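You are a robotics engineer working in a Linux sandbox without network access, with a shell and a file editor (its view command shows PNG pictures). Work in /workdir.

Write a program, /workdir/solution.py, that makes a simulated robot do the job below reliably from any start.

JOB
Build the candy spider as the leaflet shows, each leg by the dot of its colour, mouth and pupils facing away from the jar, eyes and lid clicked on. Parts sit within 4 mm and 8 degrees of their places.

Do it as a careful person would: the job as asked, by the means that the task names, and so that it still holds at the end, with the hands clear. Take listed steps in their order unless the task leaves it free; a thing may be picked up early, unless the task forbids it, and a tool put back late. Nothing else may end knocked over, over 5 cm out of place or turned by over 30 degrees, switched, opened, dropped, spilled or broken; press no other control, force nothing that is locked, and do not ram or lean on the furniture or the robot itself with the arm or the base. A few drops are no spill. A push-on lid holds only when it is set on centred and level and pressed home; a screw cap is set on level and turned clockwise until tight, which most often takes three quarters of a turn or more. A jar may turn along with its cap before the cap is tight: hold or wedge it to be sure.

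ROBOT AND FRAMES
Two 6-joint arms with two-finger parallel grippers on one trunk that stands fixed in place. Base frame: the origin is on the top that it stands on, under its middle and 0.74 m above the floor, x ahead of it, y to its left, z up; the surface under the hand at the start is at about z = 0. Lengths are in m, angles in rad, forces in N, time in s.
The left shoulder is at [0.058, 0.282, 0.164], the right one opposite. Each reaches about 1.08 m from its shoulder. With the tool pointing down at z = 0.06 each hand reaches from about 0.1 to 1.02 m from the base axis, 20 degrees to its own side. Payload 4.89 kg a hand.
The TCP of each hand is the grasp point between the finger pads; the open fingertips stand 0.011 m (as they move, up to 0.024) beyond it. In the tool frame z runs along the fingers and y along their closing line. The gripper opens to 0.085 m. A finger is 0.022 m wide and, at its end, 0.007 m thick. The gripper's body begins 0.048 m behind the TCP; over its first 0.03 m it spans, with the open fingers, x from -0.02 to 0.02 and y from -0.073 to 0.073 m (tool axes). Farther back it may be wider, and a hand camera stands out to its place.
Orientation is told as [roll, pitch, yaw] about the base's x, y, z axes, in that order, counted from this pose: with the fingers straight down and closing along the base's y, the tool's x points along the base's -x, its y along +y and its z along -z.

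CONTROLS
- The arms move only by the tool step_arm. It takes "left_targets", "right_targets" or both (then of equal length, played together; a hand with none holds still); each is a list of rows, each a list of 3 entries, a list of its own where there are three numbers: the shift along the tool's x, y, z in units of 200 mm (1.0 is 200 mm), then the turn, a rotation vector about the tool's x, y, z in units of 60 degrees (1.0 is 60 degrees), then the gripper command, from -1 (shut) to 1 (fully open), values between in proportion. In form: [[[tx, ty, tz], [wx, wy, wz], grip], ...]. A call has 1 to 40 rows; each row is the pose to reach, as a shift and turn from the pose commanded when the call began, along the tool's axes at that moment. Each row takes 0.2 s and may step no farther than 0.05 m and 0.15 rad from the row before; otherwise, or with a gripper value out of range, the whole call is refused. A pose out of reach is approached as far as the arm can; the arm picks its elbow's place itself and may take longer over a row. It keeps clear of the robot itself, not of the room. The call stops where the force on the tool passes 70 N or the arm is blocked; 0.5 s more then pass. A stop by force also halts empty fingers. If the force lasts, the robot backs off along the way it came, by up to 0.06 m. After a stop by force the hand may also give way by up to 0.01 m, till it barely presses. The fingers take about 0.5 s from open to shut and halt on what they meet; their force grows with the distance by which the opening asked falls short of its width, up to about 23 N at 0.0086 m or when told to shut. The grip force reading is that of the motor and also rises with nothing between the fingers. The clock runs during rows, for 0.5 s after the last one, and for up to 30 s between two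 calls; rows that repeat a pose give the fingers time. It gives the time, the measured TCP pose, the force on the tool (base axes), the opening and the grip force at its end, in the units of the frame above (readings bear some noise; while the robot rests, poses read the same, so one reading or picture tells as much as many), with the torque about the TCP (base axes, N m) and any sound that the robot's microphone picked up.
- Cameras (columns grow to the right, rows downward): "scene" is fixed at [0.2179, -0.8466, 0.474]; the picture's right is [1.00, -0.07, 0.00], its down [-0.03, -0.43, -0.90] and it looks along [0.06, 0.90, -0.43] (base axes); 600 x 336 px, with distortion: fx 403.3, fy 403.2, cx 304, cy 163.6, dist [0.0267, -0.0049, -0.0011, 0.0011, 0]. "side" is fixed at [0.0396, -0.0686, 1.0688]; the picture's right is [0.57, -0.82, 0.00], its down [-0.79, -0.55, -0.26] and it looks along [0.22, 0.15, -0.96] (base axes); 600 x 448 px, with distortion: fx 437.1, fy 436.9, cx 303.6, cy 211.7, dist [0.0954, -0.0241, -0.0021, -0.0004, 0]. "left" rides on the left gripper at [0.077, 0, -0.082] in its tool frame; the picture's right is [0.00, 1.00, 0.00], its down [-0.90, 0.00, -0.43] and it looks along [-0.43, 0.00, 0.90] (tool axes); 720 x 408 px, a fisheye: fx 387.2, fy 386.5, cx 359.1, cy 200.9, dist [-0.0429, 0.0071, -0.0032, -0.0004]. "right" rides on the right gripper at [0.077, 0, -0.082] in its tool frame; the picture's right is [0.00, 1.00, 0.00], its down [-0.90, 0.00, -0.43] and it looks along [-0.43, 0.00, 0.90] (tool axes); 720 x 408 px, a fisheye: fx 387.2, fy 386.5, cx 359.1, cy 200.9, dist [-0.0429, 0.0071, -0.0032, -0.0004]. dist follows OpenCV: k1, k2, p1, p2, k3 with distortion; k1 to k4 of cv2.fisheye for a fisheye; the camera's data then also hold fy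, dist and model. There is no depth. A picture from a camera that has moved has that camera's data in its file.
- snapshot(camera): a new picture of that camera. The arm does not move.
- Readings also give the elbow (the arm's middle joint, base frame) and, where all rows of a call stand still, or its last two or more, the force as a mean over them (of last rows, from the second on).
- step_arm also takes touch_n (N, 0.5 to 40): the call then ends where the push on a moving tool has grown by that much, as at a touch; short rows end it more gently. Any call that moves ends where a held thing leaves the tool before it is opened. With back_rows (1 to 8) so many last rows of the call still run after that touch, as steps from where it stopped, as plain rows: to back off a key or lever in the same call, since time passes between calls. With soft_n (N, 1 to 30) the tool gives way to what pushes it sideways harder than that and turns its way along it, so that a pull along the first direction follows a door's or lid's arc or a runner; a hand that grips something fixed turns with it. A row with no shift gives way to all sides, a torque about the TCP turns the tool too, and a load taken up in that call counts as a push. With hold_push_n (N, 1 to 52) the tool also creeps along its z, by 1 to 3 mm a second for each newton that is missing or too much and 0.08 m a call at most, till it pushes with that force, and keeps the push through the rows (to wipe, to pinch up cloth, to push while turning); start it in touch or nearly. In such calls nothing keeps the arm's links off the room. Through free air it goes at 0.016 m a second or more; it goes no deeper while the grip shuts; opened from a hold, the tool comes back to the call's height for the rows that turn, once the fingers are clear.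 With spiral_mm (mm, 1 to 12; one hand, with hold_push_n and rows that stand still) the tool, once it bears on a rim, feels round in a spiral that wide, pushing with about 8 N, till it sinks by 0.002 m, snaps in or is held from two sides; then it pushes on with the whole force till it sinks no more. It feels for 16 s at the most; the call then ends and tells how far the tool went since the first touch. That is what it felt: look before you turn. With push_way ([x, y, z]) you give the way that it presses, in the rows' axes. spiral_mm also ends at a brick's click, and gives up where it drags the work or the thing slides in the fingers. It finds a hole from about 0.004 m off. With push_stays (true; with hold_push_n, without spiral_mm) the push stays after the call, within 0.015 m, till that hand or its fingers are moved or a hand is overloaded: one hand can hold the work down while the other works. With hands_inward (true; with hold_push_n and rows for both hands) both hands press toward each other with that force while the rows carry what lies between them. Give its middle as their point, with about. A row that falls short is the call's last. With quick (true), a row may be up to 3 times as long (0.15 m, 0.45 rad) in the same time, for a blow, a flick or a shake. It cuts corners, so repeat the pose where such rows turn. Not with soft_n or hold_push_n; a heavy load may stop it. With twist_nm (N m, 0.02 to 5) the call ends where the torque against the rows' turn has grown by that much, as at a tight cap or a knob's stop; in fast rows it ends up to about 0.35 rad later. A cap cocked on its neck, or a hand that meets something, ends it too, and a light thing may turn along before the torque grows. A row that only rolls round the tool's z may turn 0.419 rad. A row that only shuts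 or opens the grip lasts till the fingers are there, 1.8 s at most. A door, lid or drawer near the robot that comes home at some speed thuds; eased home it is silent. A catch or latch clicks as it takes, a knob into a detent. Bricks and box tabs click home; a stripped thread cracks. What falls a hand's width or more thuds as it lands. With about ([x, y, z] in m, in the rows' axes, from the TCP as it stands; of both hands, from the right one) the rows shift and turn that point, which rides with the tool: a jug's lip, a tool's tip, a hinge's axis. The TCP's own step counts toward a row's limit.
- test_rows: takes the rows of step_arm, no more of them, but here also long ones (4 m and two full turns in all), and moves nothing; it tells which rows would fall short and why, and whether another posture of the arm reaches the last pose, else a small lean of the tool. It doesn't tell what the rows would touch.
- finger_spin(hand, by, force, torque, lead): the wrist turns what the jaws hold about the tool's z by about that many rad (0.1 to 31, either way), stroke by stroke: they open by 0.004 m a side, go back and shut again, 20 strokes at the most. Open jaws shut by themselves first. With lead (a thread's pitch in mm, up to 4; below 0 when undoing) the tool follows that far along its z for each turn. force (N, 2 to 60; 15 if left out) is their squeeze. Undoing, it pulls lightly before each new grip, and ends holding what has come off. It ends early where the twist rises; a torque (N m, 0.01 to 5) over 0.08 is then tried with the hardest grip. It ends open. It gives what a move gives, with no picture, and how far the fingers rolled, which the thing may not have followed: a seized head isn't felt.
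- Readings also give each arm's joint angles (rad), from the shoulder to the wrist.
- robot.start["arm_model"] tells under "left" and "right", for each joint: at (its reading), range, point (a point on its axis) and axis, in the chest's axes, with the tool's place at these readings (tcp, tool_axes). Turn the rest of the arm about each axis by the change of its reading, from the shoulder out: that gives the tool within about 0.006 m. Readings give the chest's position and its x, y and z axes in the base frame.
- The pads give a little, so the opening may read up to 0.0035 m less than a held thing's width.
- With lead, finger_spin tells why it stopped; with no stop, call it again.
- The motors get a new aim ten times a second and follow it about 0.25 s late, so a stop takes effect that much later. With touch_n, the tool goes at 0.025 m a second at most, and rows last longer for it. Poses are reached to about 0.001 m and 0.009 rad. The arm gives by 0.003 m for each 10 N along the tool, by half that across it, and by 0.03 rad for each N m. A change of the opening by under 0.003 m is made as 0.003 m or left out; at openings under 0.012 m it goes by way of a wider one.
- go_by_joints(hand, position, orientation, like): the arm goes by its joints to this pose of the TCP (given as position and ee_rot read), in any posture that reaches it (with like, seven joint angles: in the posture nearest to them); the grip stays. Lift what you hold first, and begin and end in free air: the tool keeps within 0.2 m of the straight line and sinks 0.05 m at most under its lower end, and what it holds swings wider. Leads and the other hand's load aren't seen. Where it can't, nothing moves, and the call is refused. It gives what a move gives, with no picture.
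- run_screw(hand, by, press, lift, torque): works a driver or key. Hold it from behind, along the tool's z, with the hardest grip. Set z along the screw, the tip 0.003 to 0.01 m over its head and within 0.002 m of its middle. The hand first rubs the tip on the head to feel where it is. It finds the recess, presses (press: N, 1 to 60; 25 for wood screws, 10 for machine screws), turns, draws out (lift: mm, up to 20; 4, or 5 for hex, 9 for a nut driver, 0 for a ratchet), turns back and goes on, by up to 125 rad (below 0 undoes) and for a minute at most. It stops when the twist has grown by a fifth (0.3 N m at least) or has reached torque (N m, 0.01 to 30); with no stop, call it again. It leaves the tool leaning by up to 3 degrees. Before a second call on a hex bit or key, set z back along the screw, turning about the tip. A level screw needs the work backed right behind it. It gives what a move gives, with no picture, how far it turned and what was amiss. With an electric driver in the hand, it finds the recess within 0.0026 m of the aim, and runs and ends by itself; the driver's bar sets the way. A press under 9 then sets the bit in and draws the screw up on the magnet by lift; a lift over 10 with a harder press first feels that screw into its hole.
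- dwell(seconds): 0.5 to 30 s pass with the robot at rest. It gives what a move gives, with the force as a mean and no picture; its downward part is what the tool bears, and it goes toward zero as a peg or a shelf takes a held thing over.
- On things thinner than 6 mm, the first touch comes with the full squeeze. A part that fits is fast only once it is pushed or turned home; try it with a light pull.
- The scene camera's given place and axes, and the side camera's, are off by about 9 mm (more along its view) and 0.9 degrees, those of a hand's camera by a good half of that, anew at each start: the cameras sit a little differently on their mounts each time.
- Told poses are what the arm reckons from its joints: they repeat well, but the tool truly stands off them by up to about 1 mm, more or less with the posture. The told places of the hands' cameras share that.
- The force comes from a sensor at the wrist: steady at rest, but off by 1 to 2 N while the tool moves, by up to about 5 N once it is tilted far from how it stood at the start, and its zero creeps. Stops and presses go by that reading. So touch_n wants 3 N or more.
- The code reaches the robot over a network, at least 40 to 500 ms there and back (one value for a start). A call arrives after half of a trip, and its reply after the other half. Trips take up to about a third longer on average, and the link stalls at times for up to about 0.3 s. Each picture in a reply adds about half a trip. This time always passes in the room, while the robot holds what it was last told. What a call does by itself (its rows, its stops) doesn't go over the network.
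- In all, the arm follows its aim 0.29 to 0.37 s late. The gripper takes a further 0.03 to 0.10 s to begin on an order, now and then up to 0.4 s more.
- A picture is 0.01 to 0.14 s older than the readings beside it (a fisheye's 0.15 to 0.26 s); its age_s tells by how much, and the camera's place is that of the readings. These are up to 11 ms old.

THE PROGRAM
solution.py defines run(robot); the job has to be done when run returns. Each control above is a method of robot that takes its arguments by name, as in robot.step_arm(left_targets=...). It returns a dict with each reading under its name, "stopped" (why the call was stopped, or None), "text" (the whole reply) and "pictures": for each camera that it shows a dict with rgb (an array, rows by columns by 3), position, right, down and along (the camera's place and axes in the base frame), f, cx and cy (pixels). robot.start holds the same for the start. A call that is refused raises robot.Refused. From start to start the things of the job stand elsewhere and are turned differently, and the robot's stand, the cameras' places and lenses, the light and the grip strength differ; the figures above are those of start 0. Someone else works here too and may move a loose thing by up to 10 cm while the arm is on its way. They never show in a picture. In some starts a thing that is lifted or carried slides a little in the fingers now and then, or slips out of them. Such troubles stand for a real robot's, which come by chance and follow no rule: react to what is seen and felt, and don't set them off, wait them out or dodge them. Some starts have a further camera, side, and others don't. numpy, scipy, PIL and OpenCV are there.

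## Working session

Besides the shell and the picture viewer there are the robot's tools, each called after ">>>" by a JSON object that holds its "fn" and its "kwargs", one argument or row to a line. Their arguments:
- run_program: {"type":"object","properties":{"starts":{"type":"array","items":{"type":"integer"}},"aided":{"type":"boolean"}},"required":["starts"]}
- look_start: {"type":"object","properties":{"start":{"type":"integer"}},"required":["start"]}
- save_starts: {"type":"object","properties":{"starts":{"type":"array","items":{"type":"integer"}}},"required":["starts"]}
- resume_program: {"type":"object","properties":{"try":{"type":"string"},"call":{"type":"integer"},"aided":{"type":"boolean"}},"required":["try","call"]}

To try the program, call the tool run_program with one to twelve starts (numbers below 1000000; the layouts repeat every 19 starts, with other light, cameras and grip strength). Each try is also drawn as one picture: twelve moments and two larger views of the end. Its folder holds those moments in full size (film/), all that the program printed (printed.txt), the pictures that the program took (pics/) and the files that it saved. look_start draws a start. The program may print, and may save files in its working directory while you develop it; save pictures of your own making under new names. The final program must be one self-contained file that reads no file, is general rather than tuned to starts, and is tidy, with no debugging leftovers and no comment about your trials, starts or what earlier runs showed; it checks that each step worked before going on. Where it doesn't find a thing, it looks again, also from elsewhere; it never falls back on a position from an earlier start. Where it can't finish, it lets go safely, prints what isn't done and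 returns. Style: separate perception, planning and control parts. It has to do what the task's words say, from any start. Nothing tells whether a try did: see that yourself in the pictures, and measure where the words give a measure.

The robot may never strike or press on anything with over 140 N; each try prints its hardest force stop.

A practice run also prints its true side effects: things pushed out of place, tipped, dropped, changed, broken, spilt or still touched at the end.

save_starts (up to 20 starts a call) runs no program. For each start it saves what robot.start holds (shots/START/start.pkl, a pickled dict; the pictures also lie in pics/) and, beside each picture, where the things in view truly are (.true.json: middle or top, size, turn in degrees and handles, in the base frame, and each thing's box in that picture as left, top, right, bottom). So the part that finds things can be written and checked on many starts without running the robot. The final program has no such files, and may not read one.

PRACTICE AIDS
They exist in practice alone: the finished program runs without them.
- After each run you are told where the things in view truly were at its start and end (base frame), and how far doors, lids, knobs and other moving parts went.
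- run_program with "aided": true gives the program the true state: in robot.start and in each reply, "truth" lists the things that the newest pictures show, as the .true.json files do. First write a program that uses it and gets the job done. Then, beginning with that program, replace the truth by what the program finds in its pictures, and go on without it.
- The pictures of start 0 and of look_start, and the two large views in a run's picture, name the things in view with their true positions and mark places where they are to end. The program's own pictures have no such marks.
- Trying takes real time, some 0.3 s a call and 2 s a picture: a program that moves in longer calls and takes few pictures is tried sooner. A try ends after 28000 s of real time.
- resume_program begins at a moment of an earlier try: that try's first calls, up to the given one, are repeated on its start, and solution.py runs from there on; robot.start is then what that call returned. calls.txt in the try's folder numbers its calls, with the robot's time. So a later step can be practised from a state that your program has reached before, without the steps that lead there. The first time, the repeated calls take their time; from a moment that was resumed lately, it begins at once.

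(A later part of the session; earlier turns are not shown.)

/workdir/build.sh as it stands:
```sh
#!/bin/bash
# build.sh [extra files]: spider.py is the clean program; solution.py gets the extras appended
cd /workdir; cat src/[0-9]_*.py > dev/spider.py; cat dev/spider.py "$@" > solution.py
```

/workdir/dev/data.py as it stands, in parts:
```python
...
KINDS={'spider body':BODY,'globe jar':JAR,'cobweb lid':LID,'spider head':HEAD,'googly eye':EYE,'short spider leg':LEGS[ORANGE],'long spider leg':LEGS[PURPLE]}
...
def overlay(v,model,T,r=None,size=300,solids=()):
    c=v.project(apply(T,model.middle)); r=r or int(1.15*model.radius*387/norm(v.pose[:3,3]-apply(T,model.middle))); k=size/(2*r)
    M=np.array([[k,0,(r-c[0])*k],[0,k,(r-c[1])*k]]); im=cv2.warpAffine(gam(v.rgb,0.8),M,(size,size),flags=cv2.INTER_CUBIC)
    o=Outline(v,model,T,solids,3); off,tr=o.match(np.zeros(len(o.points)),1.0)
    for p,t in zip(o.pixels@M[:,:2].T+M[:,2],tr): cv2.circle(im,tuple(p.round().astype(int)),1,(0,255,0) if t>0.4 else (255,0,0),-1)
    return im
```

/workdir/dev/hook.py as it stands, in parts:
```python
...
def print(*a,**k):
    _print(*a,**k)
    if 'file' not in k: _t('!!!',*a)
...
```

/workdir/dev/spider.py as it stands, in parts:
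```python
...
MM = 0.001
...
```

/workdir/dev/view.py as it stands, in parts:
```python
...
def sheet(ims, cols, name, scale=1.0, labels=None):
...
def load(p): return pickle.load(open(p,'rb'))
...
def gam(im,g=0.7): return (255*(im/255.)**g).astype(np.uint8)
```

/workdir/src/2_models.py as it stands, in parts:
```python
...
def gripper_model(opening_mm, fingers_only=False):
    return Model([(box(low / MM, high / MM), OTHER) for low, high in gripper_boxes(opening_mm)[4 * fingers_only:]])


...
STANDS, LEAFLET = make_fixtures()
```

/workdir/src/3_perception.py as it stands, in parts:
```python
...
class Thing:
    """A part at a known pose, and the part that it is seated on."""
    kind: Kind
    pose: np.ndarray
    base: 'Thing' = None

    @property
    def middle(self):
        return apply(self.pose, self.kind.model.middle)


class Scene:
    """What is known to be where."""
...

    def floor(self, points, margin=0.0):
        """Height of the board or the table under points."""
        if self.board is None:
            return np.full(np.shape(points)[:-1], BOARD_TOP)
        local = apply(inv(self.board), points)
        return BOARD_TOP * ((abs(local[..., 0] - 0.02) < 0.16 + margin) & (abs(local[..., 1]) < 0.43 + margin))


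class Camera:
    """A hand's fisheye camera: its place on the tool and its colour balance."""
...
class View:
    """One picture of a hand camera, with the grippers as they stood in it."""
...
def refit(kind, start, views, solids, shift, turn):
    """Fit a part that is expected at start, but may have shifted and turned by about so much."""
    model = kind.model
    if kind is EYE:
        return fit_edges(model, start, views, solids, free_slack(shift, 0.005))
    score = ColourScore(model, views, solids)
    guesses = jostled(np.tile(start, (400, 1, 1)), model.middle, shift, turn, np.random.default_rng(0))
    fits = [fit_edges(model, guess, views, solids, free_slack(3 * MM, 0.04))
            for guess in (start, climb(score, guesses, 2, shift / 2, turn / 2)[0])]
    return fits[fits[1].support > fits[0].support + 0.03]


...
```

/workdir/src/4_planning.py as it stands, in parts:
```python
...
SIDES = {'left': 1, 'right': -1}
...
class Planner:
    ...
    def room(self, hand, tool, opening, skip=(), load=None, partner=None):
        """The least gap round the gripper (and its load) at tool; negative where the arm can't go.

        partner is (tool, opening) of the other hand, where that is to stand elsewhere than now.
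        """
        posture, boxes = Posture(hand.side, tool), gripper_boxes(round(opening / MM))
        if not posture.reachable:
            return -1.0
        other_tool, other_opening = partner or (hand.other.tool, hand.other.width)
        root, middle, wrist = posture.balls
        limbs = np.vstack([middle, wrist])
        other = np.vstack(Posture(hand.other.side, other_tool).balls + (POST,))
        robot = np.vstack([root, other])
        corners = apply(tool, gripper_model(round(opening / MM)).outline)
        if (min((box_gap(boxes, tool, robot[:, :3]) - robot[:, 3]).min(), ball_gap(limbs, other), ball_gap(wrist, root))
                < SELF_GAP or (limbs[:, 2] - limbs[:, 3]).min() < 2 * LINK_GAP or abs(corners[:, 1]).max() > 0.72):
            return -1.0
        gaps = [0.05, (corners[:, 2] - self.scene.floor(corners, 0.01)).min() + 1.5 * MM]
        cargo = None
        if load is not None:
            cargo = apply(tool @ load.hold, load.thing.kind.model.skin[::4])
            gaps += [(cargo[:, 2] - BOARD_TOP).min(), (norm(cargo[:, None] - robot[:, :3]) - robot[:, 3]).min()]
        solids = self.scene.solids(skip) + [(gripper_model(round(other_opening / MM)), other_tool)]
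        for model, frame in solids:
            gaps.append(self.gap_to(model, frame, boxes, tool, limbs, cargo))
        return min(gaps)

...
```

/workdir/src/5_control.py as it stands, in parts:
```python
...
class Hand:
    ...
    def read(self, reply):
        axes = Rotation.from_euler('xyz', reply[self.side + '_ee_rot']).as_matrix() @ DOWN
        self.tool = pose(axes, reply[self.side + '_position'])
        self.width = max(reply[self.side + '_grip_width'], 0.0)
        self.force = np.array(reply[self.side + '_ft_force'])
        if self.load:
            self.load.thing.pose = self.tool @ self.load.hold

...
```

View /workdir/v/wall.png

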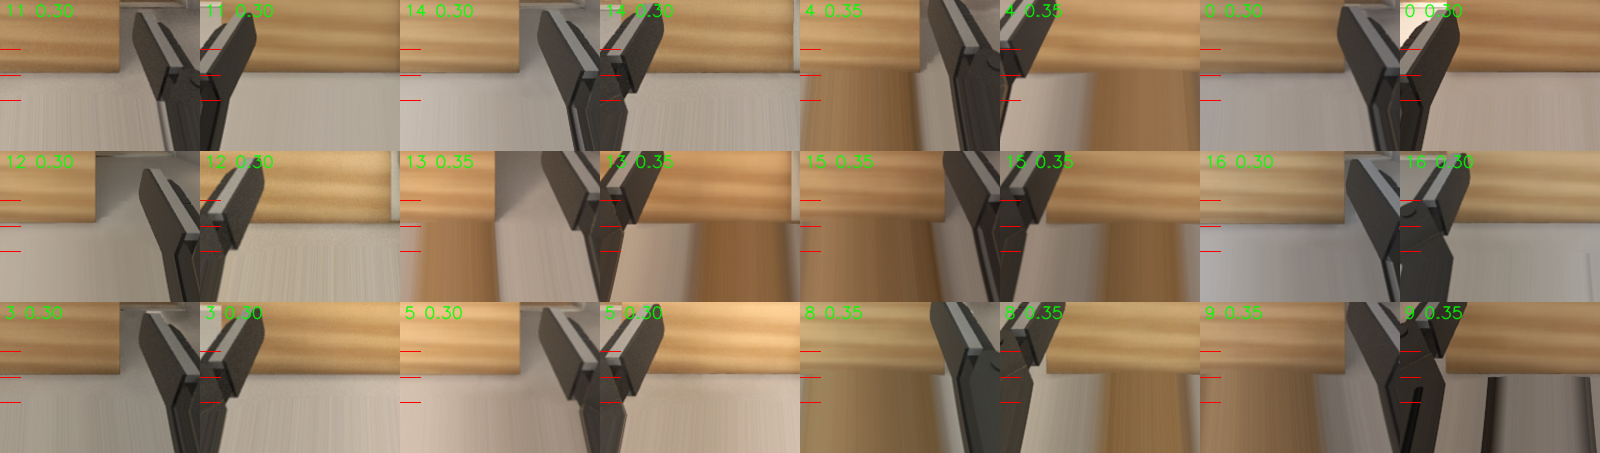

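```bash
cd /workdir && cat > dev/sub.py <<'EOF'
def sub(path, old, new, count=1):
    path='/workdir/src/'+{'g':'1_geometry','m':'2_models','p':'3_perception','q':'4_planning','c':'5_control','j':'6_job'}[path]+'.py' if len(path)==1 else path
    s=open(path).read(); assert old in s, (path, old); open(path,'w').write(s.replace(old,new,count))
def between(path, a, b, new):
    path='/workdir/src/'+{'g':'1_geometry','m':'2_models','p':'3_perception','q':'4_planning','c':'5_control','j':'6_job'}[path]+'.py'
    s=open(path).read(); i=s.index(a); j=s.index(b,i+1) if b else len(s); open(path,'w').write(s[:i]+new+s[j:])
EOF
./py - <<'EOF'
from sub import *
sub('p','''    return fits[fits[1].support > fits[0].support + 0.03]''','''    return fits[1] if fits[1].support > fits[0].support + 0.03 else fits[0]''')
sub('p','''    def floor(self, points''','''    @property
    def wall(self):
        """The x at which the table ends, at the wall behind the leaflet."""
        return 0.39 + (0.3 if self.board is None else self.board[0, 3])

    def floor(self, points''')
sub('q','''        gaps = [0.05, (corners[:, 2] - self.scene.floor(corners, 0.01)).min() + 1.5 * MM]''','''        gaps = [0.05, (corners[:, 2] - self.scene.floor(corners, 0.01)).min() + 1.5 * MM,
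                self.scene.wall - max(corners[:, 0].max(), (limbs[:, 0] + limbs[:, 3]).max())]''')
sub('q','''abs(corners[:, 1]).max() > 0.72):''','''abs(limbs[:, 1]).max() > 0.8):''')
EOF
./build.sh dev/hook.py
```

```text
(no output)
```

>>> {"fn": "run_program", "kwargs": {
  "starts": [1,3],
  "aided": true
}}

```text
start 1: the program crashed; ended at 4325 s after 1737 calls; force stops 4, the hardest at 100 N; side effects: none; picture: runs/015_start1/film.png
truly, at the start (base frame, m): spider body middle [0.368, -0.01, 0.017], turned -90.0 degrees; long spider leg middle [0.264, 0.22, 0.051], turned 90.0 degrees; short spider leg middle [0.264, -0.23, 0.044], turned -90.0 degrees; short spider leg middle [0.324, -0.23, 0.044], turned -90.0 degrees; long spider leg middle [0.324, 0.22, 0.051], turned 90.0 degrees; long spider leg middle [0.384, 0.22, 0.051], turned 90.0 degrees; short spider leg middle [0.384, -0.23, 0.044], turned -90.0 degrees; short spider leg middle [0.444, -0.23, 0.044], turned -90.0 degrees; long spider leg middle [0.444, 0.22, 0.051], turned 90.0 degrees; spider head middle [0.222, 0.32, 0.04], turned 91.0 degrees; globe jar middle [0.514, -0.291, 0.044], turned 14.0 degrees; googly eye middle [0.39, 0.412, 0.017], turned 73.0 degrees; googly eye middle [0.531, 0.327, 0.017], turned 179.0 degrees; cobweb lid middle [0.338, -0.415, 0.014], turned 50.0 degrees; candy spider leaflet middle [0.644, -0.01, 0.133], turned -90.0 degrees; spider board middle [0.374, -0.01, 0.014], turned -90.0 degrees
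truly, at the end (base frame, m): spider body middle [0.353, -0.033, 0.017], turned -79.0 degrees; long spider leg middle [0.059, 0.188, 0.006], turned 98.0 degrees; short spider leg middle [0.227, -0.254, 0.044], turned -94.0 degrees; short spider leg middle [0.348, -0.23, 0.012], turned -114.0 degrees; long spider leg middle [0.324, 0.253, 0.012], turned 114.0 degrees; long spider leg middle [0.373, 0.188, 0.051], turned 85.0 degrees; short spider leg middle [0.348, -0.261, 0.044], turned -93.0 degrees; short spider leg middle [0.446, -0.267, 0.012], turned -102.0 degrees; long spider leg middle [0.437, 0.184, 0.051], turned 80.0 degrees; spider head middle [0.205, -0.099, 0.029], turned 116.0 degrees; globe jar middle [0.415, -0.021, 0.05], turned -129.0 degrees; googly eye middle [0.382, 0.385, 0.017], turned 70.0 degrees; googly eye middle [0.525, 0.289, 0.017], turned 174.0 degrees; cobweb lid middle [0.415, -0.021, 0.086], turned 29.0 degrees; spider board middle [0.35, -0.041, 0.014], turned -93.0 degrees
he fingers met something on their way to the purple leg
purple leg at -39 degrees: no grip on the part
purple leg at -39 degrees: the fingers met something on their way to the purple leg
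purple leg at -39 degrees: no grip on the part
purple leg at -39 degrees: the fingers met something on their way to the purple leg
purple leg at 141 degrees: the fingers met something on their way to the purple leg
purple leg at 141 degrees: no grip on the part
purple leg at 141 degrees: no grip on the part
purple leg at 141 degrees: no grip on the part
purple leg at 141 degrees: no grip on the part
purple leg at 141 degrees: no grip on the part
purple leg at 141 degrees: no grip on the part
purple leg at 141 degrees: no grip on the part
purple leg at -141 degrees: no grip on the part
purple leg at -141 degrees: the fingers met something on their way to the purple leg
purple leg at -141 degrees: no grip on the part
purple leg at -141 degrees: no grip on the part
purple leg at -141 degrees: no grip on the part
purple leg at -141 degrees: the fingers met something on their way to the purple leg
purple leg at -141 degrees: no grip on the part
purple leg at -141 degrees: no grip on the part
head: the body is no longer where it was
head: the body is no longer where it was
head: the body is no longer where it was
head: the body is no longer where it was
head: no grip on the part
head: no grip on the part
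head: no grip on the part
Traceback (most recent call last):
  File "solution.py", line 1780, in run
    try: _run(_Robot(robot))
         ~~~~^^^^^^^^^^^^^^^
  File "solution.py", line 1698, in run
    Builder(robot).build()
    ~~~~~~~~~~~~~~~~~~~~^^
  File "solution.py", line 1596, in build
    if self.fill(slot):
       ~~~~~~~~~^^^^^^
  File "solution.py", line 1776, in _bfill
    _t(f'== {slot.name} (call {_N[0]}, {_tm.time()-_T0:.0f}s)'); return _fill(s,slot)
                                                                        ~~~~~^^^^^^^^
  File "solution.py", line 1606, in fill
    thing = self.scout.find(slot.kind, slot.pose[:3, 3])
                                       ^^^^^^^^^
  File "solution.py", line 945, in pose
    return self.base.thing.pose @ self.seat
           ^^^^^^^^^^^^^^^^^^^^
AttributeError: 'NoneType' object has no attribute 'pose'

start 3: the program crashed; ended at 1075 s after 770 calls; force stops 0; side effects: spider jar is still touched; picture: runs/015_start3/film.png
truly, at the start (base frame, m): spider body middle [0.318, -0.06, 0.017], turned -90.0 degrees; long spider leg middle [0.214, 0.17, 0.051], turned 90.0 degrees; short spider leg middle [0.214, -0.28, 0.044], turned -90.0 degrees; short spider leg middle [0.274, -0.28, 0.044], turned -90.0 degrees; long spider leg middle [0.274, 0.17, 0.051], turned 90.0 degrees; long spider leg middle [0.334, 0.17, 0.051], turned 90.0 degrees; short spider leg middle [0.334, -0.28, 0.044], turned -90.0 degrees; short spider leg middle [0.394, -0.28, 0.044], turned -90.0 degrees; long spider leg middle [0.394, 0.17, 0.051], turned 90.0 degrees; spider head middle [0.153, 0.25, 0.034], turned -41.0 degrees; globe jar middle [0.415, -0.442, 0.044], turned -108.0 degrees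; googly eye middle [0.344, 0.342, 0.017], turned 132.0 degrees; googly eye middle [0.457, 0.323, 0.017], turned -97.0 degrees; cobweb lid middle [0.265, -0.436, 0.014], turned 14.0 degrees; candy spider leaflet middle [0.594, -0.06, 0.133], turned -90.0 degrees; spider board middle [0.324, -0.06, 0.014], turned -90.0 degrees
truly, at the end (base frame, m): spider body middle [0.322, -0.06, 0.017], turned -90.0 degrees; long spider leg middle [0.214, 0.17, 0.051], turned 90.0 degrees; short spider leg middle [0.214, -0.28, 0.044], turned -90.0 degrees; short spider leg middle [0.274, -0.28, 0.044], turned -90.0 degrees; long spider leg middle [0.274, 0.17, 0.051], turned 90.0 degrees; long spider leg middle [0.334, 0.17, 0.051], turned 90.0 degrees; short spider leg middle [0.334, -0.28, 0.044], turned -90.0 degrees; short spider leg middle [0.395, -0.28, 0.044], turned -88.0 degrees; long spider leg middle [0.394, 0.17, 0.051], turned 90.0 degrees; spider head middle [0.153, 0.25, 0.034], turned -41.0 degrees; globe jar middle [0.391, -0.058, 0.073], turned 174.0 degrees; googly eye middle [0.344, 0.342, 0.017], turned 132.0 degrees; googly eye middle [0.457, 0.323, 0.017], turned -97.0 degrees; cobweb lid middle [0.265, -0.436, 0.014], turned 14.0 degrees; spider board middle [0.324, -0.06, 0.014], turned -90.0 degrees; candy spider leaflet middle [0.594, -0.06, 0.133], turned -90.0 degrees
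jar: the part doesn't go in
jar: the part doesn't go in
jar: the part doesn't go in
jar: the part doesn't go in
jar: the part doesn't go in
jar: the part doesn't go in
Traceback (most recent call last):
  File "solution.py", line 1596, in build
    if self.fill(slot):
       ~~~~~~~~~^^^^^^
  File "solution.py", line 1776, in _bfill
    _t(f'== {slot.name} (call {_N[0]}, {_tm.time()-_T0:.0f}s)'); return _fill(s,slot)
                                                                        ~~~~~^^^^^^^^
  File "solution.py", line 1616, in fill
    self.insert(move.hand, slot.base.thing, inv(slot.base.thing.pose) @ move.goal)
    ~~~~~~~~~~~^^^^^^^^^^^^^^^^^^^^^^^^^^^^^^^^^^^^^^^^^^^^^^^^^^^^^^^^^^^^^^^^^^^
  File "solution.py", line 1661, in insert
    raise Setback("the part doesn't go in")
<run_path>.Setback: the part doesn't go in

During handling of the above exception, another exception occurred:

Traceback (most recent call last):
  File "solution.py", line 1780, in run
    try: _run(_Robot(robot))
         ~~~~^^^^^^^^^^^^^^^
  File "solution.py", line 1698, in run
    Builder(robot).build()
    ~~~~~~~~~~~~~~~~~~~~^^
  File "solution.py", line 1600, in build
    self.recover()
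    ~~~~~~~~~~~~^^
  File "solution.py", line 1694, in recover
    self.put_down(move)
    ~~~~~~~~~~~~~^^^^^^
  File "solution.py", line 1636, in put_down
    self.scout.go(hand, self.planner.hover(kind, move.goal) @ inv(hand.load.hold))
    ~~~~~~~~~~~~~^^^^^^^^^^^^^^^^^^^^^^^^^^^^^^^^^^^^^^^^^^^^^^^^^^^^^^^^^^^^^^^^^
  File "solution.py", line 1424, in go
    raise Setback(f'no free way for the {hand.side} hand')
<run_path>.Setback: no free way for the left hand
```

```bash
cd /workdir && awk '/== jar/{f=1} f' runs/015_start3/trace.txt | cut -c1-200 | sed -n 1,75p
```

```text
== jar (call 51, 55s)
    #52 l n25 t112 [0.359  0.4691 0.3304] F [0.6 0.5 0. ] w 0.0851   
    #53 r n10 t115 [ 0.4228 -0.4443  0.1209] F [-0.8 -0.2 -0.4] w 0.0851   
    #55 r n25 t121 [ 0.4578 -0.4386  0.1075] F [-0.5  0.   0.1] w 0.0851   
    #57 r n14 t124 [ 0.4033 -0.3837  0.0949] F [-1.1  0.2 -0.6] w 0.0851   
  locate jar [54, 56, 58] at [ 0.4155 -0.4421  0.0442] tilt 0 s0.46 ERR [ 0.5 -0.1  0.2] yaw 70.7 tilt 0.2/0 1.1s
  choose jar of 12: right pt [0.    0.    0.044] cl [0.87 0.5  0.  ] po [ 0.  0. -1.] open 0.082 goal [ 0.382 -0.06   0.012] tilt 0 0.1s
    #59 r n24 t132 [ 0.4085 -0.407   0.0975] F [-1.5  0.3 -0.1] w 0.0851   
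    #60 r n24 t137 [ 0.4134 -0.4322  0.1012] F [-0.8  0.6  0. ] w 0.0851   
    #61 r n11 t140 [ 0.4148 -0.442   0.1027] F [-0.5  0.2  0. ] w 0.0851   
    #62 r n2 t142 [ 0.4148 -0.442   0.1027] F [-0.7  0.2  0. ] w 0.082   
  confirm [63] d [ 1.1  0.1 -0.2] s0.40 ERR [ 1.6  0.  -0. ] yaw 70.7 tilt 0.2/0
    #64 r n2 t144 [ 0.4166 -0.4421  0.1026] F [-0.9  0.7 -0.8] w 0.082   
    #65 r n2 t145 [ 0.4166 -0.4422  0.1019] F [-0.6  0.7  0.2] w 0.082   
    #66 r n2 t146 [ 0.4167 -0.4423  0.1019] F [-1.   0.6 -0.4] w 0.082   
    #67 r n2 t147 [ 0.4162 -0.4414  0.1028] F [-0.8  0.3 -0.1] w 0.082   
    #68 r n11 t150 [ 0.4167 -0.4423  0.0574] F [-1.  -0.1  0.2] w 0.082 {'touch_n': 5}  
    #69 r n2 t151 [ 0.4167 -0.4421  0.0573] F [-0.8  0.1  0.3] w 0.082   
    #70 r n2 t152 [ 0.4167 -0.4423  0.0573] F [-0.8  0.2 -0.2] w 0.082   
    #71 r n2 t154 [ 0.4165 -0.4411  0.0575] F [-0.3  0.2  0.1] w 0.082   
    #72 r n2 t155 [ 0.4169 -0.4423  0.0574] F [-0.6  0.3 -0.1] w 0.082   
    #73 r n2 t156 [ 0.4169 -0.4423  0.0575] F [-1.   0.3  3. ] w 0.0568   
    #74 r n5 t158 [ 0.4164 -0.4419  0.0848] F [-0.5  0.2 -1.6] w 0.0568   
    #75 r n35 t166 [ 0.3884 -0.1211  0.1298] F [-0.1 -0.4 -1.7] w 0.0568   
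    #76 r n9 t169 [ 0.3818 -0.0598  0.0884] F [-0.4 -0.1 -1.3] w 0.0568   
    #77 l n30 t178 [ 0.4812 -0.0027  0.2018] F [ 1.3 -1.  -1. ] w 0.0851   
  register d [0.3 0.2 0. ] r -0.11 s0.83 n256 others [array([1.8, 0.9, 0. ])] ERR [0.7 0.3 0.3] yaw -0.1 tilt 0.1/0
  refit jar [79, 80] d [-3.6 -0.1 -1.9] r [-0.4  0.6  0.4] s0.37 n[173, 91] ERR [-3.7 -0.  -0.9] yaw 66.1 tilt 0.6/57
  misfit [-3.9 -0.3  1.8] origin [-4.1 -0.6  1.8] 0.7deg
    #81 r n2 t180 [ 0.3859 -0.0601  0.0867] F [-1.3 -0.2 -1.6] w 0.0568   
    #82 r n2 t182 [ 0.3858 -0.059   0.0863] F [-1.2 -0.4 -1.5] w 0.0568   
    #83 r n2 t183 [ 0.3858 -0.0603  0.0868] F [-1.3 -0.5 -1.5] w 0.0568   
    #84 r n2 t184 [ 0.3849 -0.0597  0.0864] F [-0.8 -0.2 -1.5] w 0.0568   
  register d [-0.1 -0.1  0. ] r 0.01 s0.84 n231 others [array([1.7, 1. , 0. ])] ERR [0.6 0.3 0.3] yaw -0.1 tilt 0.1/0
  refit jar [85, 86] d [-2.7 -0.7 -0.1] r [ 1.8  0.5 -1. ] s0.41 n[181, 88] ERR [-7.2 -0.4 -1. ] yaw 65.1 tilt 1.9/57
  misfit [-3.3 -0.5 -0.2] origin [-3.6  0.6 -0.2] 1.8deg
    #87 r n2 t186 [ 0.3886 -0.0583  0.0866] F [-0.9  0.  -2. ] w 0.0568   
    #88 r n2 t187 [ 0.3877 -0.0582  0.0865] F [-0.7  0.  -1.7] w 0.0568   
    #89 r n2 t188 [ 0.3876 -0.0589  0.0865] F [-1.1  0.2 -1.6] w 0.0568   
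    #90 r n2 t190 [ 0.3886 -0.0589  0.0869] F [-0.9 -0.2 -1.7] w 0.0568   
  register d [0.2 0.1 0. ] r 0.01 s0.84 n206 others [array([1.8, 1. , 0. ])] ERR [0.8 0.4 0.3] yaw -0.1 tilt 0.1/0
  refit jar [91, 92] d [-2.8  0.8  1.6] r [-0.7  2.6 -0.4] s0.40 n[188, 81] ERR [-9.1 -0.2  1.1] yaw 64.6 tilt 2.7/57
  misfit [-2.4  0.5  1.7] origin [-4.2  0.3  1.7] 2.8deg
    #93 r n2 t192 [ 0.3897 -0.0594  0.0859] F [-0.7  0.1 -1.7] w 0.0568   
    #94 r n2 t193 [ 0.3907 -0.0595  0.0854] F [-0.6  0.5 -1.5] w 0.0568   
    #95 r n2 t194 [ 0.3907 -0.0595  0.0853] F [-0.8  0.3 -1.3] w 0.0568   
    #96 r n2 t195 [ 0.3897 -0.0594  0.0862] F [-0.4  0.3 -1.5] w 0.0568   
  register d [-0.   0.1  0. ] r -0.04 s0.85 n206 others [array([1.8, 1.2, 0. ])] ERR [0.8 0.5 0.4] yaw -0.1 tilt 0.2/0
  refit jar [97, 98] d [-2.6 -0.2  1. ] r [0.3 1.6 0.2] s0.39 n[191, 79] ERR [-12.    0.1   1. ] yaw 64.4 tilt 1.6/60
  misfit [-3.2 -0.2  1.5] origin [-4.3  0.   1.5] 1.7deg
    #99 r n2 t197 [ 0.3925 -0.0585  0.0846] F [-1.  -0.1 -1.6] w 0.0568   
    #100 r n2 t198 [ 0.3927 -0.0597  0.0848] F [-0.9  0.2 -1.6] w 0.0568   
    #101 r n2 t199 [ 0.3926 -0.0586  0.0854] F [-0.4  0.  -1.3] w 0.0568   
    #102 r n2 t201 [ 0.3929 -0.0598  0.0851] F [-0.5  0.4 -1.7] w 0.0568   
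    #103 r n9 t202 [ 0.3923 -0.06    0.0765] F [-0.5  0.2  0.3] w 0.0568 {'touch_n': 7.0} stopped in row 6 (right hand): the force on the tool changed by as much as was asked; the commanded pose now l
  lower short 12.5 0.9s
  register d [ 0.  -0.4  0. ] r 0.12 s0.85 n195 others [array([1.7, 0.8, 0. ])] ERR [0.8 0.2 0.4] yaw 0.0 tilt 0.2/0
  refit jar [104, 105] d [ 2.6  0.6 -0.6] r [ 2.9  0.8 -0. ] s0.39 n[136, 53] ERR [-9.4  0.3  0.4] yaw 64.6 tilt 3.3/62
  misfit [ 2.4  0.2 11.9] origin [ 2.1  2.3 12. ] 3.2deg
    #106 r n3 t204 [ 0.3932 -0.0596  0.0891] F [-1.1  0.  -2.2] w 0.0568   
  register d [-0.1  0.3  0. ] r -0.05 s0.83 n185 others [array([1.5, 1.1, 0. ])] ERR [0.7 0.5 0.4] yaw -0.0 tilt 0.2/0
  refit jar [107, 108] d [ 0.1 -0.1 -0. ] r [0.3 0.1 1.1] s0.36 n[184, 90] ERR [-9.5  0.5 -0. ] yaw 65.7 tilt 3.1/62
  misfit [3.3 0.1 3.6] origin [2.7 2.  3.7] 3.0deg
    #109 r n2 t206 [ 0.389  -0.0589  0.0862] F [-0.5  0.1 -1.6] w 0.0568   
    #110 r n2 t208 [ 0.3903 -0.0588  0.0851] F [-0.8  0.4 -1.3] w 0.0568   
    #111 r n2 t209 [ 0.3891 -0.0592  0.0857] F [-0.6 -0.1 -1.2] w 0.0568   
    #112 r n2 t210 [ 0.3901 -0.0594  0.0859] F [-1.1  0.4 -1.5] w 0.0568   
  register d [0.  0.1 0. ] r -0.01 s0.87 n203 others [array([1.5, 1.1, 0. ])] ERR [0.7 0.5 0.4] yaw -0.0 tilt 0.2/0
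  refit jar [113, 114] d [ 0.4 -0.  -0.1] r [ 0.1 -0.5 -0.9] s0.39 n[184, 87] ERR [-8.9  0.1 -0.5] yaw 64.2 tilt 1.0/63
  misfit [ 0.9 -0.3  0.2] origin [1.4 0.  0.2] 0.9deg
    #115 r n2 t212 [ 0.3894 -0.0589  0.0848] F [-1.2  0.3 -1.7] w 0.0568   
    #116 r n2 t213 [ 0.3896 -0.0589  0.0863] F [-1.   0.2 -1.6] w 0.0568   
    #117 r n2 t214 [ 0.3896 -0.0588  0.0856] F [-0.8 -0.1 -1.8] w 0.0568   
    #118 r n2 t216 [ 0.3897 -0.0588  0.0852] F [-1.1  0.  -1.5] w 0.0568   
  register d [ 0.2 -0.1  0. ] r 0.04 s0.85 n207 others [array([1.9, 1. , 0. ])] ERR [0.9 0.4 0.4] yaw -0.0 tilt 0.2/0
```

```bash
cd /workdir && awk '/== jar/{f=1} f' runs/015_start1/trace.txt | cut -c1-200 | grep -v "^    #.* n2 " | sed -n 1,130p
```

```text
== jar (call 53, 56s)
    #54 l n23 t123 [0.3605 0.4708 0.3287] F [ 0.5  0.  -0.6] w 0.0852   
    #55 r n14 t127 [ 0.503  -0.2967  0.1211] F [-1.1 -0.3  0.6] w 0.0852   
    #57 r n27 t134 [ 0.5423 -0.3062  0.1174] F [-0.8  0.9  0.4] w 0.0852   
    #59 r n33 t142 [ 0.5247 -0.2771  0.1296] F [ 0.3 -1.1 -0.3] w 0.0852   
    #60 r n21 t148 [ 0.5142 -0.2589  0.1161] F [-0.3 -0.9 -0.1] w 0.0852   
  locate jar [56, 58, 61] at [ 0.5149 -0.2905  0.0444] tilt 0 s0.44 ERR [0.9 0.5 0.4] yaw -75.3 tilt 0.1/0 1.2s
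  choose jar of 12: right pt [0.    0.    0.044] cl [ 0.87 -0.5   0.  ] po [ 0.  0. -1.] open 0.082 goal [ 0.432 -0.01   0.012] tilt 0 0.1s
    #62 r n32 t157 [ 0.5147 -0.2868  0.1045] F [-0.4 -0.5 -0.4] w 0.0852   
    #63 r n5 t158 [ 0.515  -0.2907  0.1025] F [ 0.  -0.1  0.2] w 0.0852   
  confirm [65] d [ 0.  -0.4  0.1] s0.45 ERR [0.9 0.1 0.4] yaw -75.3 tilt 0.2/0
    #66 r n10 t163 [ 0.5151 -0.2904  0.0581] F [-0.5 -0.5  0.3] w 0.082 {'touch_n': 5}  
    #72 r n5 t172 [ 0.5144 -0.2903  0.0859] F [-0.5 -0.4 -1.9] w 0.0576   
    #73 r n23 t174 [ 0.4994 -0.2367  0.1304] F [-0.1 -0.9  0. ] w 0.0  stopped in row 6 (right hand): the held thing left the tool; the commanded pose is now the measured one 
!!! jar: the jar left the fingers
== jar (call 73, 80s)
    #74 r n5 t176 [ 0.4939 -0.2479  0.195 ] F [-0.7  0.1  0.2] w 0.0   
    #77 r n16 t183 [ 0.516  -0.1762  0.1651] F [-0.6 -1.  -0.5] w 0.0852   
    #79 r n27 t190 [ 0.48   -0.2006  0.1851] F [-0.5 -1.7  0.1] w 0.0852   
  locate jar [76, 78, 80] at [ 0.5086 -0.2574  0.0428] tilt 38 s0.33 ERR [-3.4 18.6 -1.2] yaw 159.5 tilt 38.1/0 1.5s
    #81 r n17 t196 [ 0.3601 -0.47    0.3303] F [-0.3 -0.2 -0.6] w 0.0852   
    #82 l n8 t199 [0.4476 0.4205 0.32  ] F [0.8 1.3 0. ] w 0.0852   
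    #84 l n13 t202 [0.4283 0.1397 0.3194] F [1.  0.5 0.2] w 0.0852   
    #86 l n12 t206 [0.1679 0.1008 0.319 ] F [ 1.   0.5 -0.4] w 0.0852   
    #88 l n15 t210 [0.2569 0.42   0.3189] F [ 1.3  1.  -0.2] w 0.0852   
    #90 l n7 t213 [0.3607 0.4705 0.3298] F [ 0.4 -0.1  0.1] w 0.0852   
    #91 r n8 t216 [ 0.4555 -0.4199  0.3203] F [-0.8 -0.2  0.1] w 0.0852   
    #93 r n13 t220 [ 0.4356 -0.1401  0.3204] F [-0.3 -0.1 -0.3] w 0.0852   
    #95 r n12 t223 [ 0.1755 -0.101   0.3206] F [-0.2 -0.1 -0.4] w 0.0852   
    #97 r n15 t228 [ 0.2653 -0.4206  0.3189] F [ 0.1  0.3 -0.4] w 0.0852   
  locate jar [92, 94, 85] at [ 0.5132 -0.2753  0.0436] tilt 0 s0.49 ERR [ 1.2  0.7 -0.4] yaw 24.4 tilt 0.0/0 0.9s
    #99 r n15 t233 [ 0.5026 -0.2796  0.1227] F [-1.  -1.2  0.5] w 0.0852   
    #101 r n23 t239 [ 0.4977 -0.2146  0.091 ] F [-0.4 -1.8  0.2] w 0.0852   
    #103 r n16 t244 [ 0.5298 -0.3017  0.1166] F [-1.3  0.4  0.4] w 0.0852   
  locate jar [100, 102, 104] at [ 0.5127 -0.2755  0.0445] tilt 0 s0.43 ERR [0.7 0.5 0.5] yaw -70.0 tilt 0.0/0 1.2s
  choose jar of 12: right pt [0.    0.    0.044] cl [0.87 0.5  0.  ] po [ 0.  0. -1.] open 0.082 goal [ 0.432 -0.01   0.012] tilt 0 0.1s
    #105 r n7 t248 [ 0.5124 -0.2764  0.1032] F [-0.6 -0.8 -0.3] w 0.0852   
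  confirm [107] d [ 0.  -0.2  0. ] s0.52 ERR [0.7 0.2 0.6] yaw -70.0 tilt 0.1/0
    #112 r n11 t258 [ 0.5129 -0.2758  0.0576] F [-0.7 -0.6 -0.5] w 0.0824 {'touch_n': 5}  
    #118 r n5 t267 [ 0.5133 -0.2758  0.0857] F [-0.5 -0.6 -1.4] w 0.0576   
    #119 r n31 t274 [ 0.4315 -0.0097  0.0878] F [-0.6 -0.7 -1.1] w 0.0576   
    #120 l n40 t286 [0.284  0.0212 0.1458] F [-1.9 -1.4 -1. ] w 0.0852   
  register d [0.3 0.5 0.1] r 0.09 s0.86 n262 others [array([0.6, 0.6, 0. ])] ERR [-0.2  0.8  0.4] yaw 0.1 tilt 0.1/0
  refit jar [122, 123] d [-0.6 -0.1  1.1] r [ 0.5 -0.  -0.2] s0.47 n[173, 126] ERR [-1.   1.2  1.7] yaw -69.2 tilt 0.4/0
  misfit [-1.3 -0.7  4.2] origin [-1.4 -0.5  4.2] 0.4deg
  register d [-0.1 -0.2  0.1] r 0.02 s0.85 n256 others [array([0.5, 0.4, 0.1])] ERR [-0.3  0.6  0.5] yaw 0.1 tilt 0.2/0
  refit jar [128, 129] d [-1.1 -0.1  0. ] r [-0.2 -2.  -0.6] s0.47 n[171, 124] ERR [-1.5  0.2  2.3] yaw -70.3 tilt 2.0/0
  misfit [-0.6 -0.6 -0.4] origin [ 0.6 -0.8 -0.4] 1.8deg
  register d [0.  0.2 0.1] r -0.07 s0.85 n256 others [array([0.5, 0.6, 0.1])] ERR [-0.3  0.8  0.6] yaw 0.0 tilt 0.3/0
  refit jar [134, 135] d [-1.4  0.4  0.4] r [-0.3 -2.3  0.9] s0.55 n[171, 127] ERR [-3.   0.7  2.4] yaw -69.0 tilt 2.3/2
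  misfit [-1.1 -0.   0.5] origin [ 0.2 -0.5  0.5] 2.0deg
  register d [ 0.  -0.   0.1] r -0.03 s0.88 n259 others [array([0.6, 0.6, 0. ])] ERR [-0.3  0.7  0.7] yaw -0.0 tilt 0.3/0
  refit jar [137, 138] d [ 0.  -0.  -0.1] r [ 0.1 -0.1  0.6] s0.57 n[171, 125] ERR [-3.1  1.   2.7] yaw -68.4 tilt 0.5/4
  misfit [-0.1  0.3 -0.2] origin [-0.1  0.5 -0.2] 0.3deg
    #140 r n8 t306 [ 0.4353 -0.0099  0.0654] F [-1.8 -1.   0.3] w 0.0576 {'touch_n': 7.0} stopped in row 8 (right hand): the force on the tool changed by as much as was asked; the commanded pose now l
  lower short 2.8 1.3s
  register d [-0.1  0.2  0.1] r 0.04 s0.86 n254 others [array([0.5, 0.8, 0.1])] ERR [-0.4  0.9  0.8] yaw 0.0 tilt 0.3/0
  refit jar [141, 142] d [-0.1 -0.   0.2] r [0.  0.6 1. ] s0.50 n[134, 86] ERR [-2.8  1.4  2.9] yaw -67.9 tilt 0.4/4
  misfit [-0.7 -0.6  2.9] origin [-1.  -0.3  2.9] 0.6deg
    #144 r n5 t311 [ 0.4387 -0.0104  0.11  ] F [-0.6 -0.9 -0.3] w 0.0656   
  register d [-0.6 -0.7  0. ] r -0.09 s0.76 n249 others [array([-1. , -0.5, -0. ])] ERR [-1.   0.2  0.7] yaw -0.1 tilt 0.1/0
  refit jar [145, 146] d [-1.6  0.4 -1.8] r [-0.7  1.7  0.7] s0.57 n[101, 198] ERR [-2.9 -0.1  1.9] yaw -67.2 tilt 2.1/0
  misfit [-2.3 -0.2  1.1] origin [-3.7 -0.5  1.1] 2.2deg
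== lid (call 146, 153s)
    #147 l n40 t321 [0.3607 0.4702 0.3295] F [ 0.6 -0.2 -0.6] w 0.0852   
    #148 r n21 t326 [ 0.3601 -0.3979  0.0718] F [-0.1 -1.3  0.1] w 0.0656   
    #151 r n25 t334 [ 0.3102 -0.4528  0.0546] F [-0.8 -0.1  1.1] w 0.0852   
    #153 r n15 t338 [ 0.3641 -0.4249  0.0709] F [-0.4  0.3  0.6] w 0.0852   
  locate lid [150, 152, 154] at [ 0.3388 -0.4147  0.0139] tilt 0 s0.71 ERR [ 0.8  0.3 -0.1] yaw -164.7 tilt 0.2/0 0.6s
  choose lid of 12: right pt [0.    0.    0.008] cl [ 0.97 -0.26  0.  ] po [ 0.  0. -1.] open 0.070 goal [ 0.43 -0.01  0.08] tilt 2 0.0s
    #155 r n32 t347 [ 0.3419 -0.4155  0.0758] F [-0.1 -0.8  0. ] w 0.0852   
    #156 r n5 t349 [ 0.3389 -0.4154  0.0754] F [ 0.  -0.8  0. ] w 0.0852   
  confirm [158] d [-0.2 -0.4  0.7] s0.78 ERR [ 0.6 -0.1  0.6] yaw -164.7 tilt 0.1/0
    #161 r n10 t356 [ 0.3383 -0.4151  0.0314] F [-0.7 -0.5  0.9] w 0.0704 {'touch_n': 5}  
    #163 r n4 t360 [ 0.3377 -0.4149  0.0526] F [-0.4 -0.5 -0.3] w 0.0456   
    #164 r n23 t365 [ 0.4313 -0.0095  0.1229] F [-0.5 -1.   0.2] w 0.0456   
    #165 l n30 t372 [ 0.5702 -0.0272  0.3007] F [1.  1.3 0.1] w 0.0852   
  register d [0.7 0.5 0. ] r 0.09 s0.86 n267 others [array([-0.3,  0.6,  0. ])] ERR [-0.3  0.7  0.8] yaw 0.0 tilt 0.1/0
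  refit lid [167, 168] d [-0.1  0.1 -0.3] r [ 0.1 -0.9  0.1] s0.56 n[145, 46] ERR [-0.4  0.3  0.8] yaw -164.2 tilt 1.2/2
  misfit [-0.6 -0.5  3.8] origin [-0.5 -0.5  3.8] 1.0deg
  register d [-0.   0.2  0.1] r -0.00 s0.84 n269 others [array([-0.3,  0.5,  0.1])] ERR [-0.4  0.8  0.8] yaw 0.0 tilt 0.1/0
  refit lid [170, 171] d [ 0.1 -0.  -0.2] r [ 0.3 -0.6  0.3] s0.58 n[145, 46] ERR [-0.4  0.7  0.8] yaw -163.9 tilt 1.6/3
  misfit [ 0.5 -0.1 -0.2] origin [ 0.5 -0.1 -0.2] 0.8deg
    #176 r n6 t383 [ 0.4323 -0.0091  0.1059] F [ 0.9 -1.1  1.8] w 0.0456 {'touch_n': 7.0}  
  lower short 0.5 1.2s
  register d [-0.1 -0.2  0.1] r 0.02 s0.85 n271 others [array([-0.5,  0.5,  0. ])] ERR [-0.4  0.7  0.9] yaw 0.1 tilt 0.1/0
  refit lid [177, 178] d [-0.1 -0.   0.2] r [-0.3  0.5  0.4] s0.63 n[145, 43] ERR [-0.7  0.8  0.7] yaw -163.5 tilt 2.4/3
  misfit [0.2 0.1 0.6] origin [0.1 0.1 0.6] 0.4deg
    #180 r n5 t388 [ 0.4352 -0.0086  0.1504] F [-0.3 -0.5  0. ] w 0.0544   
  register d [ 0.9 -0.4 -0.1] r -0.06 s0.78 n179 others [array([ 0.4, -0. , -0.1])] ERR [0.5 0.2 0.9] yaw -0.0 tilt 0.3/0
  refit lid [181, 182] d [ 0.2  0.1 -0.9] r [ 0.3 -1.6 -0.2] s0.71 n[63, 136] ERR [0.1 0.4 1. ] yaw -163.7 tilt 0.6/0
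  misfit [ 0.4  0.3 -0.2] origin [ 0.6  0.2 -0.2] 1.4deg
    #185 r n5 t393 [ 0.4319 -0.0099  0.1223] F [-0.5 -0.6  0.1] w 0.0 {'touch_n': 5}  
    #186 r n13 t397 [ 0.4331 -0.0096  0.1177] F [-0.8 -1.5  1.9] w 0.0 {'touch_n': 24} stopped in row 13 (right hand): the force on the tool changed by as much as was asked; the commanded pose now  ['
    #187 r n4 t398 [ 0.4317 -0.0094  0.139 ] F [-0.5 -0.6 -0.4] w 0.0   
== orange leg at -73 degrees (call 187, 197s)
    #188 l n30 t405 [0.3601 0.4699 0.3307] F [ 0.7 -0.4 -0.4] w 0.0852   
    #189 r n15 t409 [ 0.368  -0.1753  0.1029] F [-0.2 -1.2  0.7] w 0.0   
    #192 r n20 t416 [ 0.3591 -0.2992  0.0879] F [-1.2  0.9  2. ] w 0.0852   
    #194 r n27 t423 [ 0.3107 -0.245   0.1278] F [-0.5 -1.1  0.4] w 0.0852   
    #195 r n6 t425 [ 0.3048 -0.2406  0.1327] F [-0.7 -1.2  0.7] w 0.0852   
  locate orange leg [191, 193, 196] at [ 0.3242 -0.2283  0.0456] tilt 0 s0.67 ERR [0.2 1.7 1.6] yaw 0.5 tilt 0.1/0 0.8s
  choose orange leg of 1: right pt [0.029 0.    0.047] cl [0. 1. 0.] po [ 0.  0. -1.] open 0.036 goal [ 0.366 -0.046  0.029] tilt 0 0.0s
    #197 r n24 t432 [ 0.325  -0.2222  0.1303] F [-0.3 -0.7 -0.4] w 0.0852   
  confirm [199] d [ 0.5 -0.3 -0.3] s0.70 ERR [0.7 1.4 1.3] yaw 0.5 tilt 0.1/0
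    #204 r n11 t443 [ 0.3247 -0.223   0.0844] F [-0.4 -1.  -0.2] w 0.036 {'touch_n': 5}  
    #206 r n5 t446 [ 0.3247 -0.223   0.1113] F [-0.3 -0.5 -0.1] w 0.012   
    #207 r n8 t449 [ 0.3749 -0.0746  0.1109] F [-1.2 -1.  -0.1] w 0.012   
    #208 l n32 t456 [ 0.4967 -0.0979  0.186 ] F [1.2 1.4 0.6] w 0.0852   
  register d [-0.8 -0.   0. ] r 0.20 s0.87 n285 others [array([-1. , -0.4,  0.1])] ERR [-0.3  0.3  0.8] yaw 0.2 tilt 0.2/0
  refit orange leg [210, 211] d [-0.2  0.3 -0.1] r [ 0.6  0.7 -1.1] s0.52 n[173, 170] ERR [-0.4  1.1  0.4] yaw -1.1 tilt 0.5/1
  misfit [ 0.9 -0.5  4. ] origin [ 1.6 -0.1  4.2] 1.4deg
  register d [-0.   0.4  0.1] r -0.00 s0.87 n286 others [array([-0.8,  0.4,  0.1])] ERR [-0.4  0.7  0.8] yaw 0.2 tilt 0.1/0
  refit orange leg [213, 214] d [ 0.   0.1 -0.1] r [ 0.2 -0.1 -0. ] s0.50 n[172, 166] ERR [-0.4  1.9  0.4] yaw -0.9 tilt 0.5/0
  misfit [-0.1 -0.1 -0.1] origin [-0.1  0.   0.1] 0.4deg
    #215 r n8 t462 [ 0.3735 -0.0732  0.0973] F [-0.1 -0.5 -0.5] w 0.012 {'touch_n': 3.5} stopped in row 6 (right hand): the force on the tool changed by as much as was asked; the commanded pose now l 
  lower short 10.4 1.0s
  register d [ 0.1  0.1 -0.1] r -0.03 s0.88 n298 others [array([-0.7,  0.3,  0. ])] ERR [-0.2  0.8  0.8] yaw 0.2 tilt 0.1/0
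  refit orange leg [216, 217] d [-0.2  0.2  0.5] r [-0.3  0.2 -0.2] s0.50 n[164, 146] ERR [0.1 2.  0.3] yaw -1.1 tilt 0.5/1
  misfit [-0.7  0.9 10.9] origin [-0.7  1.  11.1] 0.6deg
    #218 r n3 t464 [ 0.3736 -0.0742  0.1116] F [ 0.  -0.8 -0.3] w 0.012   
  register d [-0.4 -0.2 -0. ] r -0.05 s0.87 n281 others [array([-0.9,  0.2,  0.1])] ERR [-0.6  0.6  0.8] yaw 0.1 tilt 0.2/0
  refit orange leg [219, 220] d [ 0.2 -0.1 -0.4] r [ 0.3 -0.   0.3] s0.51 n[172, 168] ERR [-0.6  1.4  0.2] yaw -0.9 tilt 0.3/1
  misfit [ 0.1 -0.5  4.9] origin [-0.  -0.6  4.8] 0.3deg
    #225 r n8 t472 [ 0.3735 -0.0744  0.0998] F [-0.1 -0.8  1. ] w 0.012 {'touch_n': 3.5} stopped in row 5 (right hand): the force on the tool changed by as much as was asked; the commanded pose now l 
  lower short 13.1 0.7s
  register d [ 0.3  0.1 -0. ] r -0.03 s0.88 n286 others [array([-0.8,  0.2,  0.1])] ERR [-0.3  0.7  0.8] yaw 0.1 tilt 0.2/0
  refit orange leg [226, 227] d [ 0.  -0.   0.1] r [-0.1 -0.2 -0. ] s0.52 n[164, 154] ERR [-0.7  1.5  0.5] yaw -0.9 tilt 0.4/1
  misfit [-0.3 -0.4 13.2] origin [-0.3 -0.4 13.3] 0.3deg
    #228 r n3 t474 [ 0.3736 -0.0738  0.1101] F [-0.3 -0.3 -0.7] w 0.012   
```

```bash
cd /workdir && cat > dev/logs.py <<'EOF'
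from data import *
NAMES={k.name:k for k in KINDS.values()}
class Log:
    def __init__(s,run):
        s.path=glob.glob(f'/workdir/runs/{run}')[0]; s.L=pickle.load(open(s.path+'/log.pkl','rb')); s.pics={e['n']:e for e in s.L if 'pic' in e}; s.calls=[e for e in s.L if 'fn' in e]
        s.cams={}
        for side in SIDES:
            c=Camera(); c.__dict__.update([e for e in s.pics.values() if e['side']==side][-1]['camera']); s.cams[side]=c
    def view(s,n,tool=None):
        e=s.pics[n]; pic=dict(e['pic']); pic['rgb']=cv2.imdecode(pic['rgb'],1)
        v=View(pic,s.cams[e['side']],e['tool'] if tool is None else tool,[(gripper_model(round(e['width']/MM),True),e['tool']),(gripper_model(round(e['other'][1]/MM)),e['other'][0])])
        v.n,v.truth,v.side=n,e['truth'],e['side']; return v
    def args(s,c):
        return [s.view(n,T) for n,T in c['views']],[(NAMES[k].model if k in NAMES else LEAFLET if k=='leaflet' else STANDS[k],T) for k,T in c['solids']]
    def call(s,n,fn=None): return [c for c in s.calls if c['views'] and n in [a for a,_ in c['views']] and (c['fn']==fn if fn else c['fn']!='register')][-1]
    def show(s,ns,name='o',size=400,cols=4,r=None):
        ims=[];lab=[]
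        for n in ns:
            c=s.call(n); V,S=s.args(c)
            for v in V: ims.append(overlay(v,NAMES[c['kind']].model,c['out'],size=size,solids=S,r=r)); lab.append(v.n)
        sheet(ims,cols,name,1,lab)
    def raw(s,ns,name='o',cols=2,scale=1): sheet([gam(s.view(n).rgb,0.8) for n in ns],cols,name,scale,ns)
EOF
./py - <<'EOF'
from logs import *
a=Log('015_start3'); b=Log('015_start1')
sheet([gam(l.view(n).rgb,0.8) for l,n in ((a,79),(a,80),(b,122),(b,123),(b,213),(b,214))],2,'o',1)
print([t for t in a.view(79).truth if 'jar' in t['name']])
EOF
```

```text
[{'name': 'globe jar', 'centre': [0.382, -0.06, 0.074], 'size': [0.058, 0.058, 0.076], 'yaw': 84.0, 'tilt': 57, 'foot_top_z': [0.025, 0.123]}]
```

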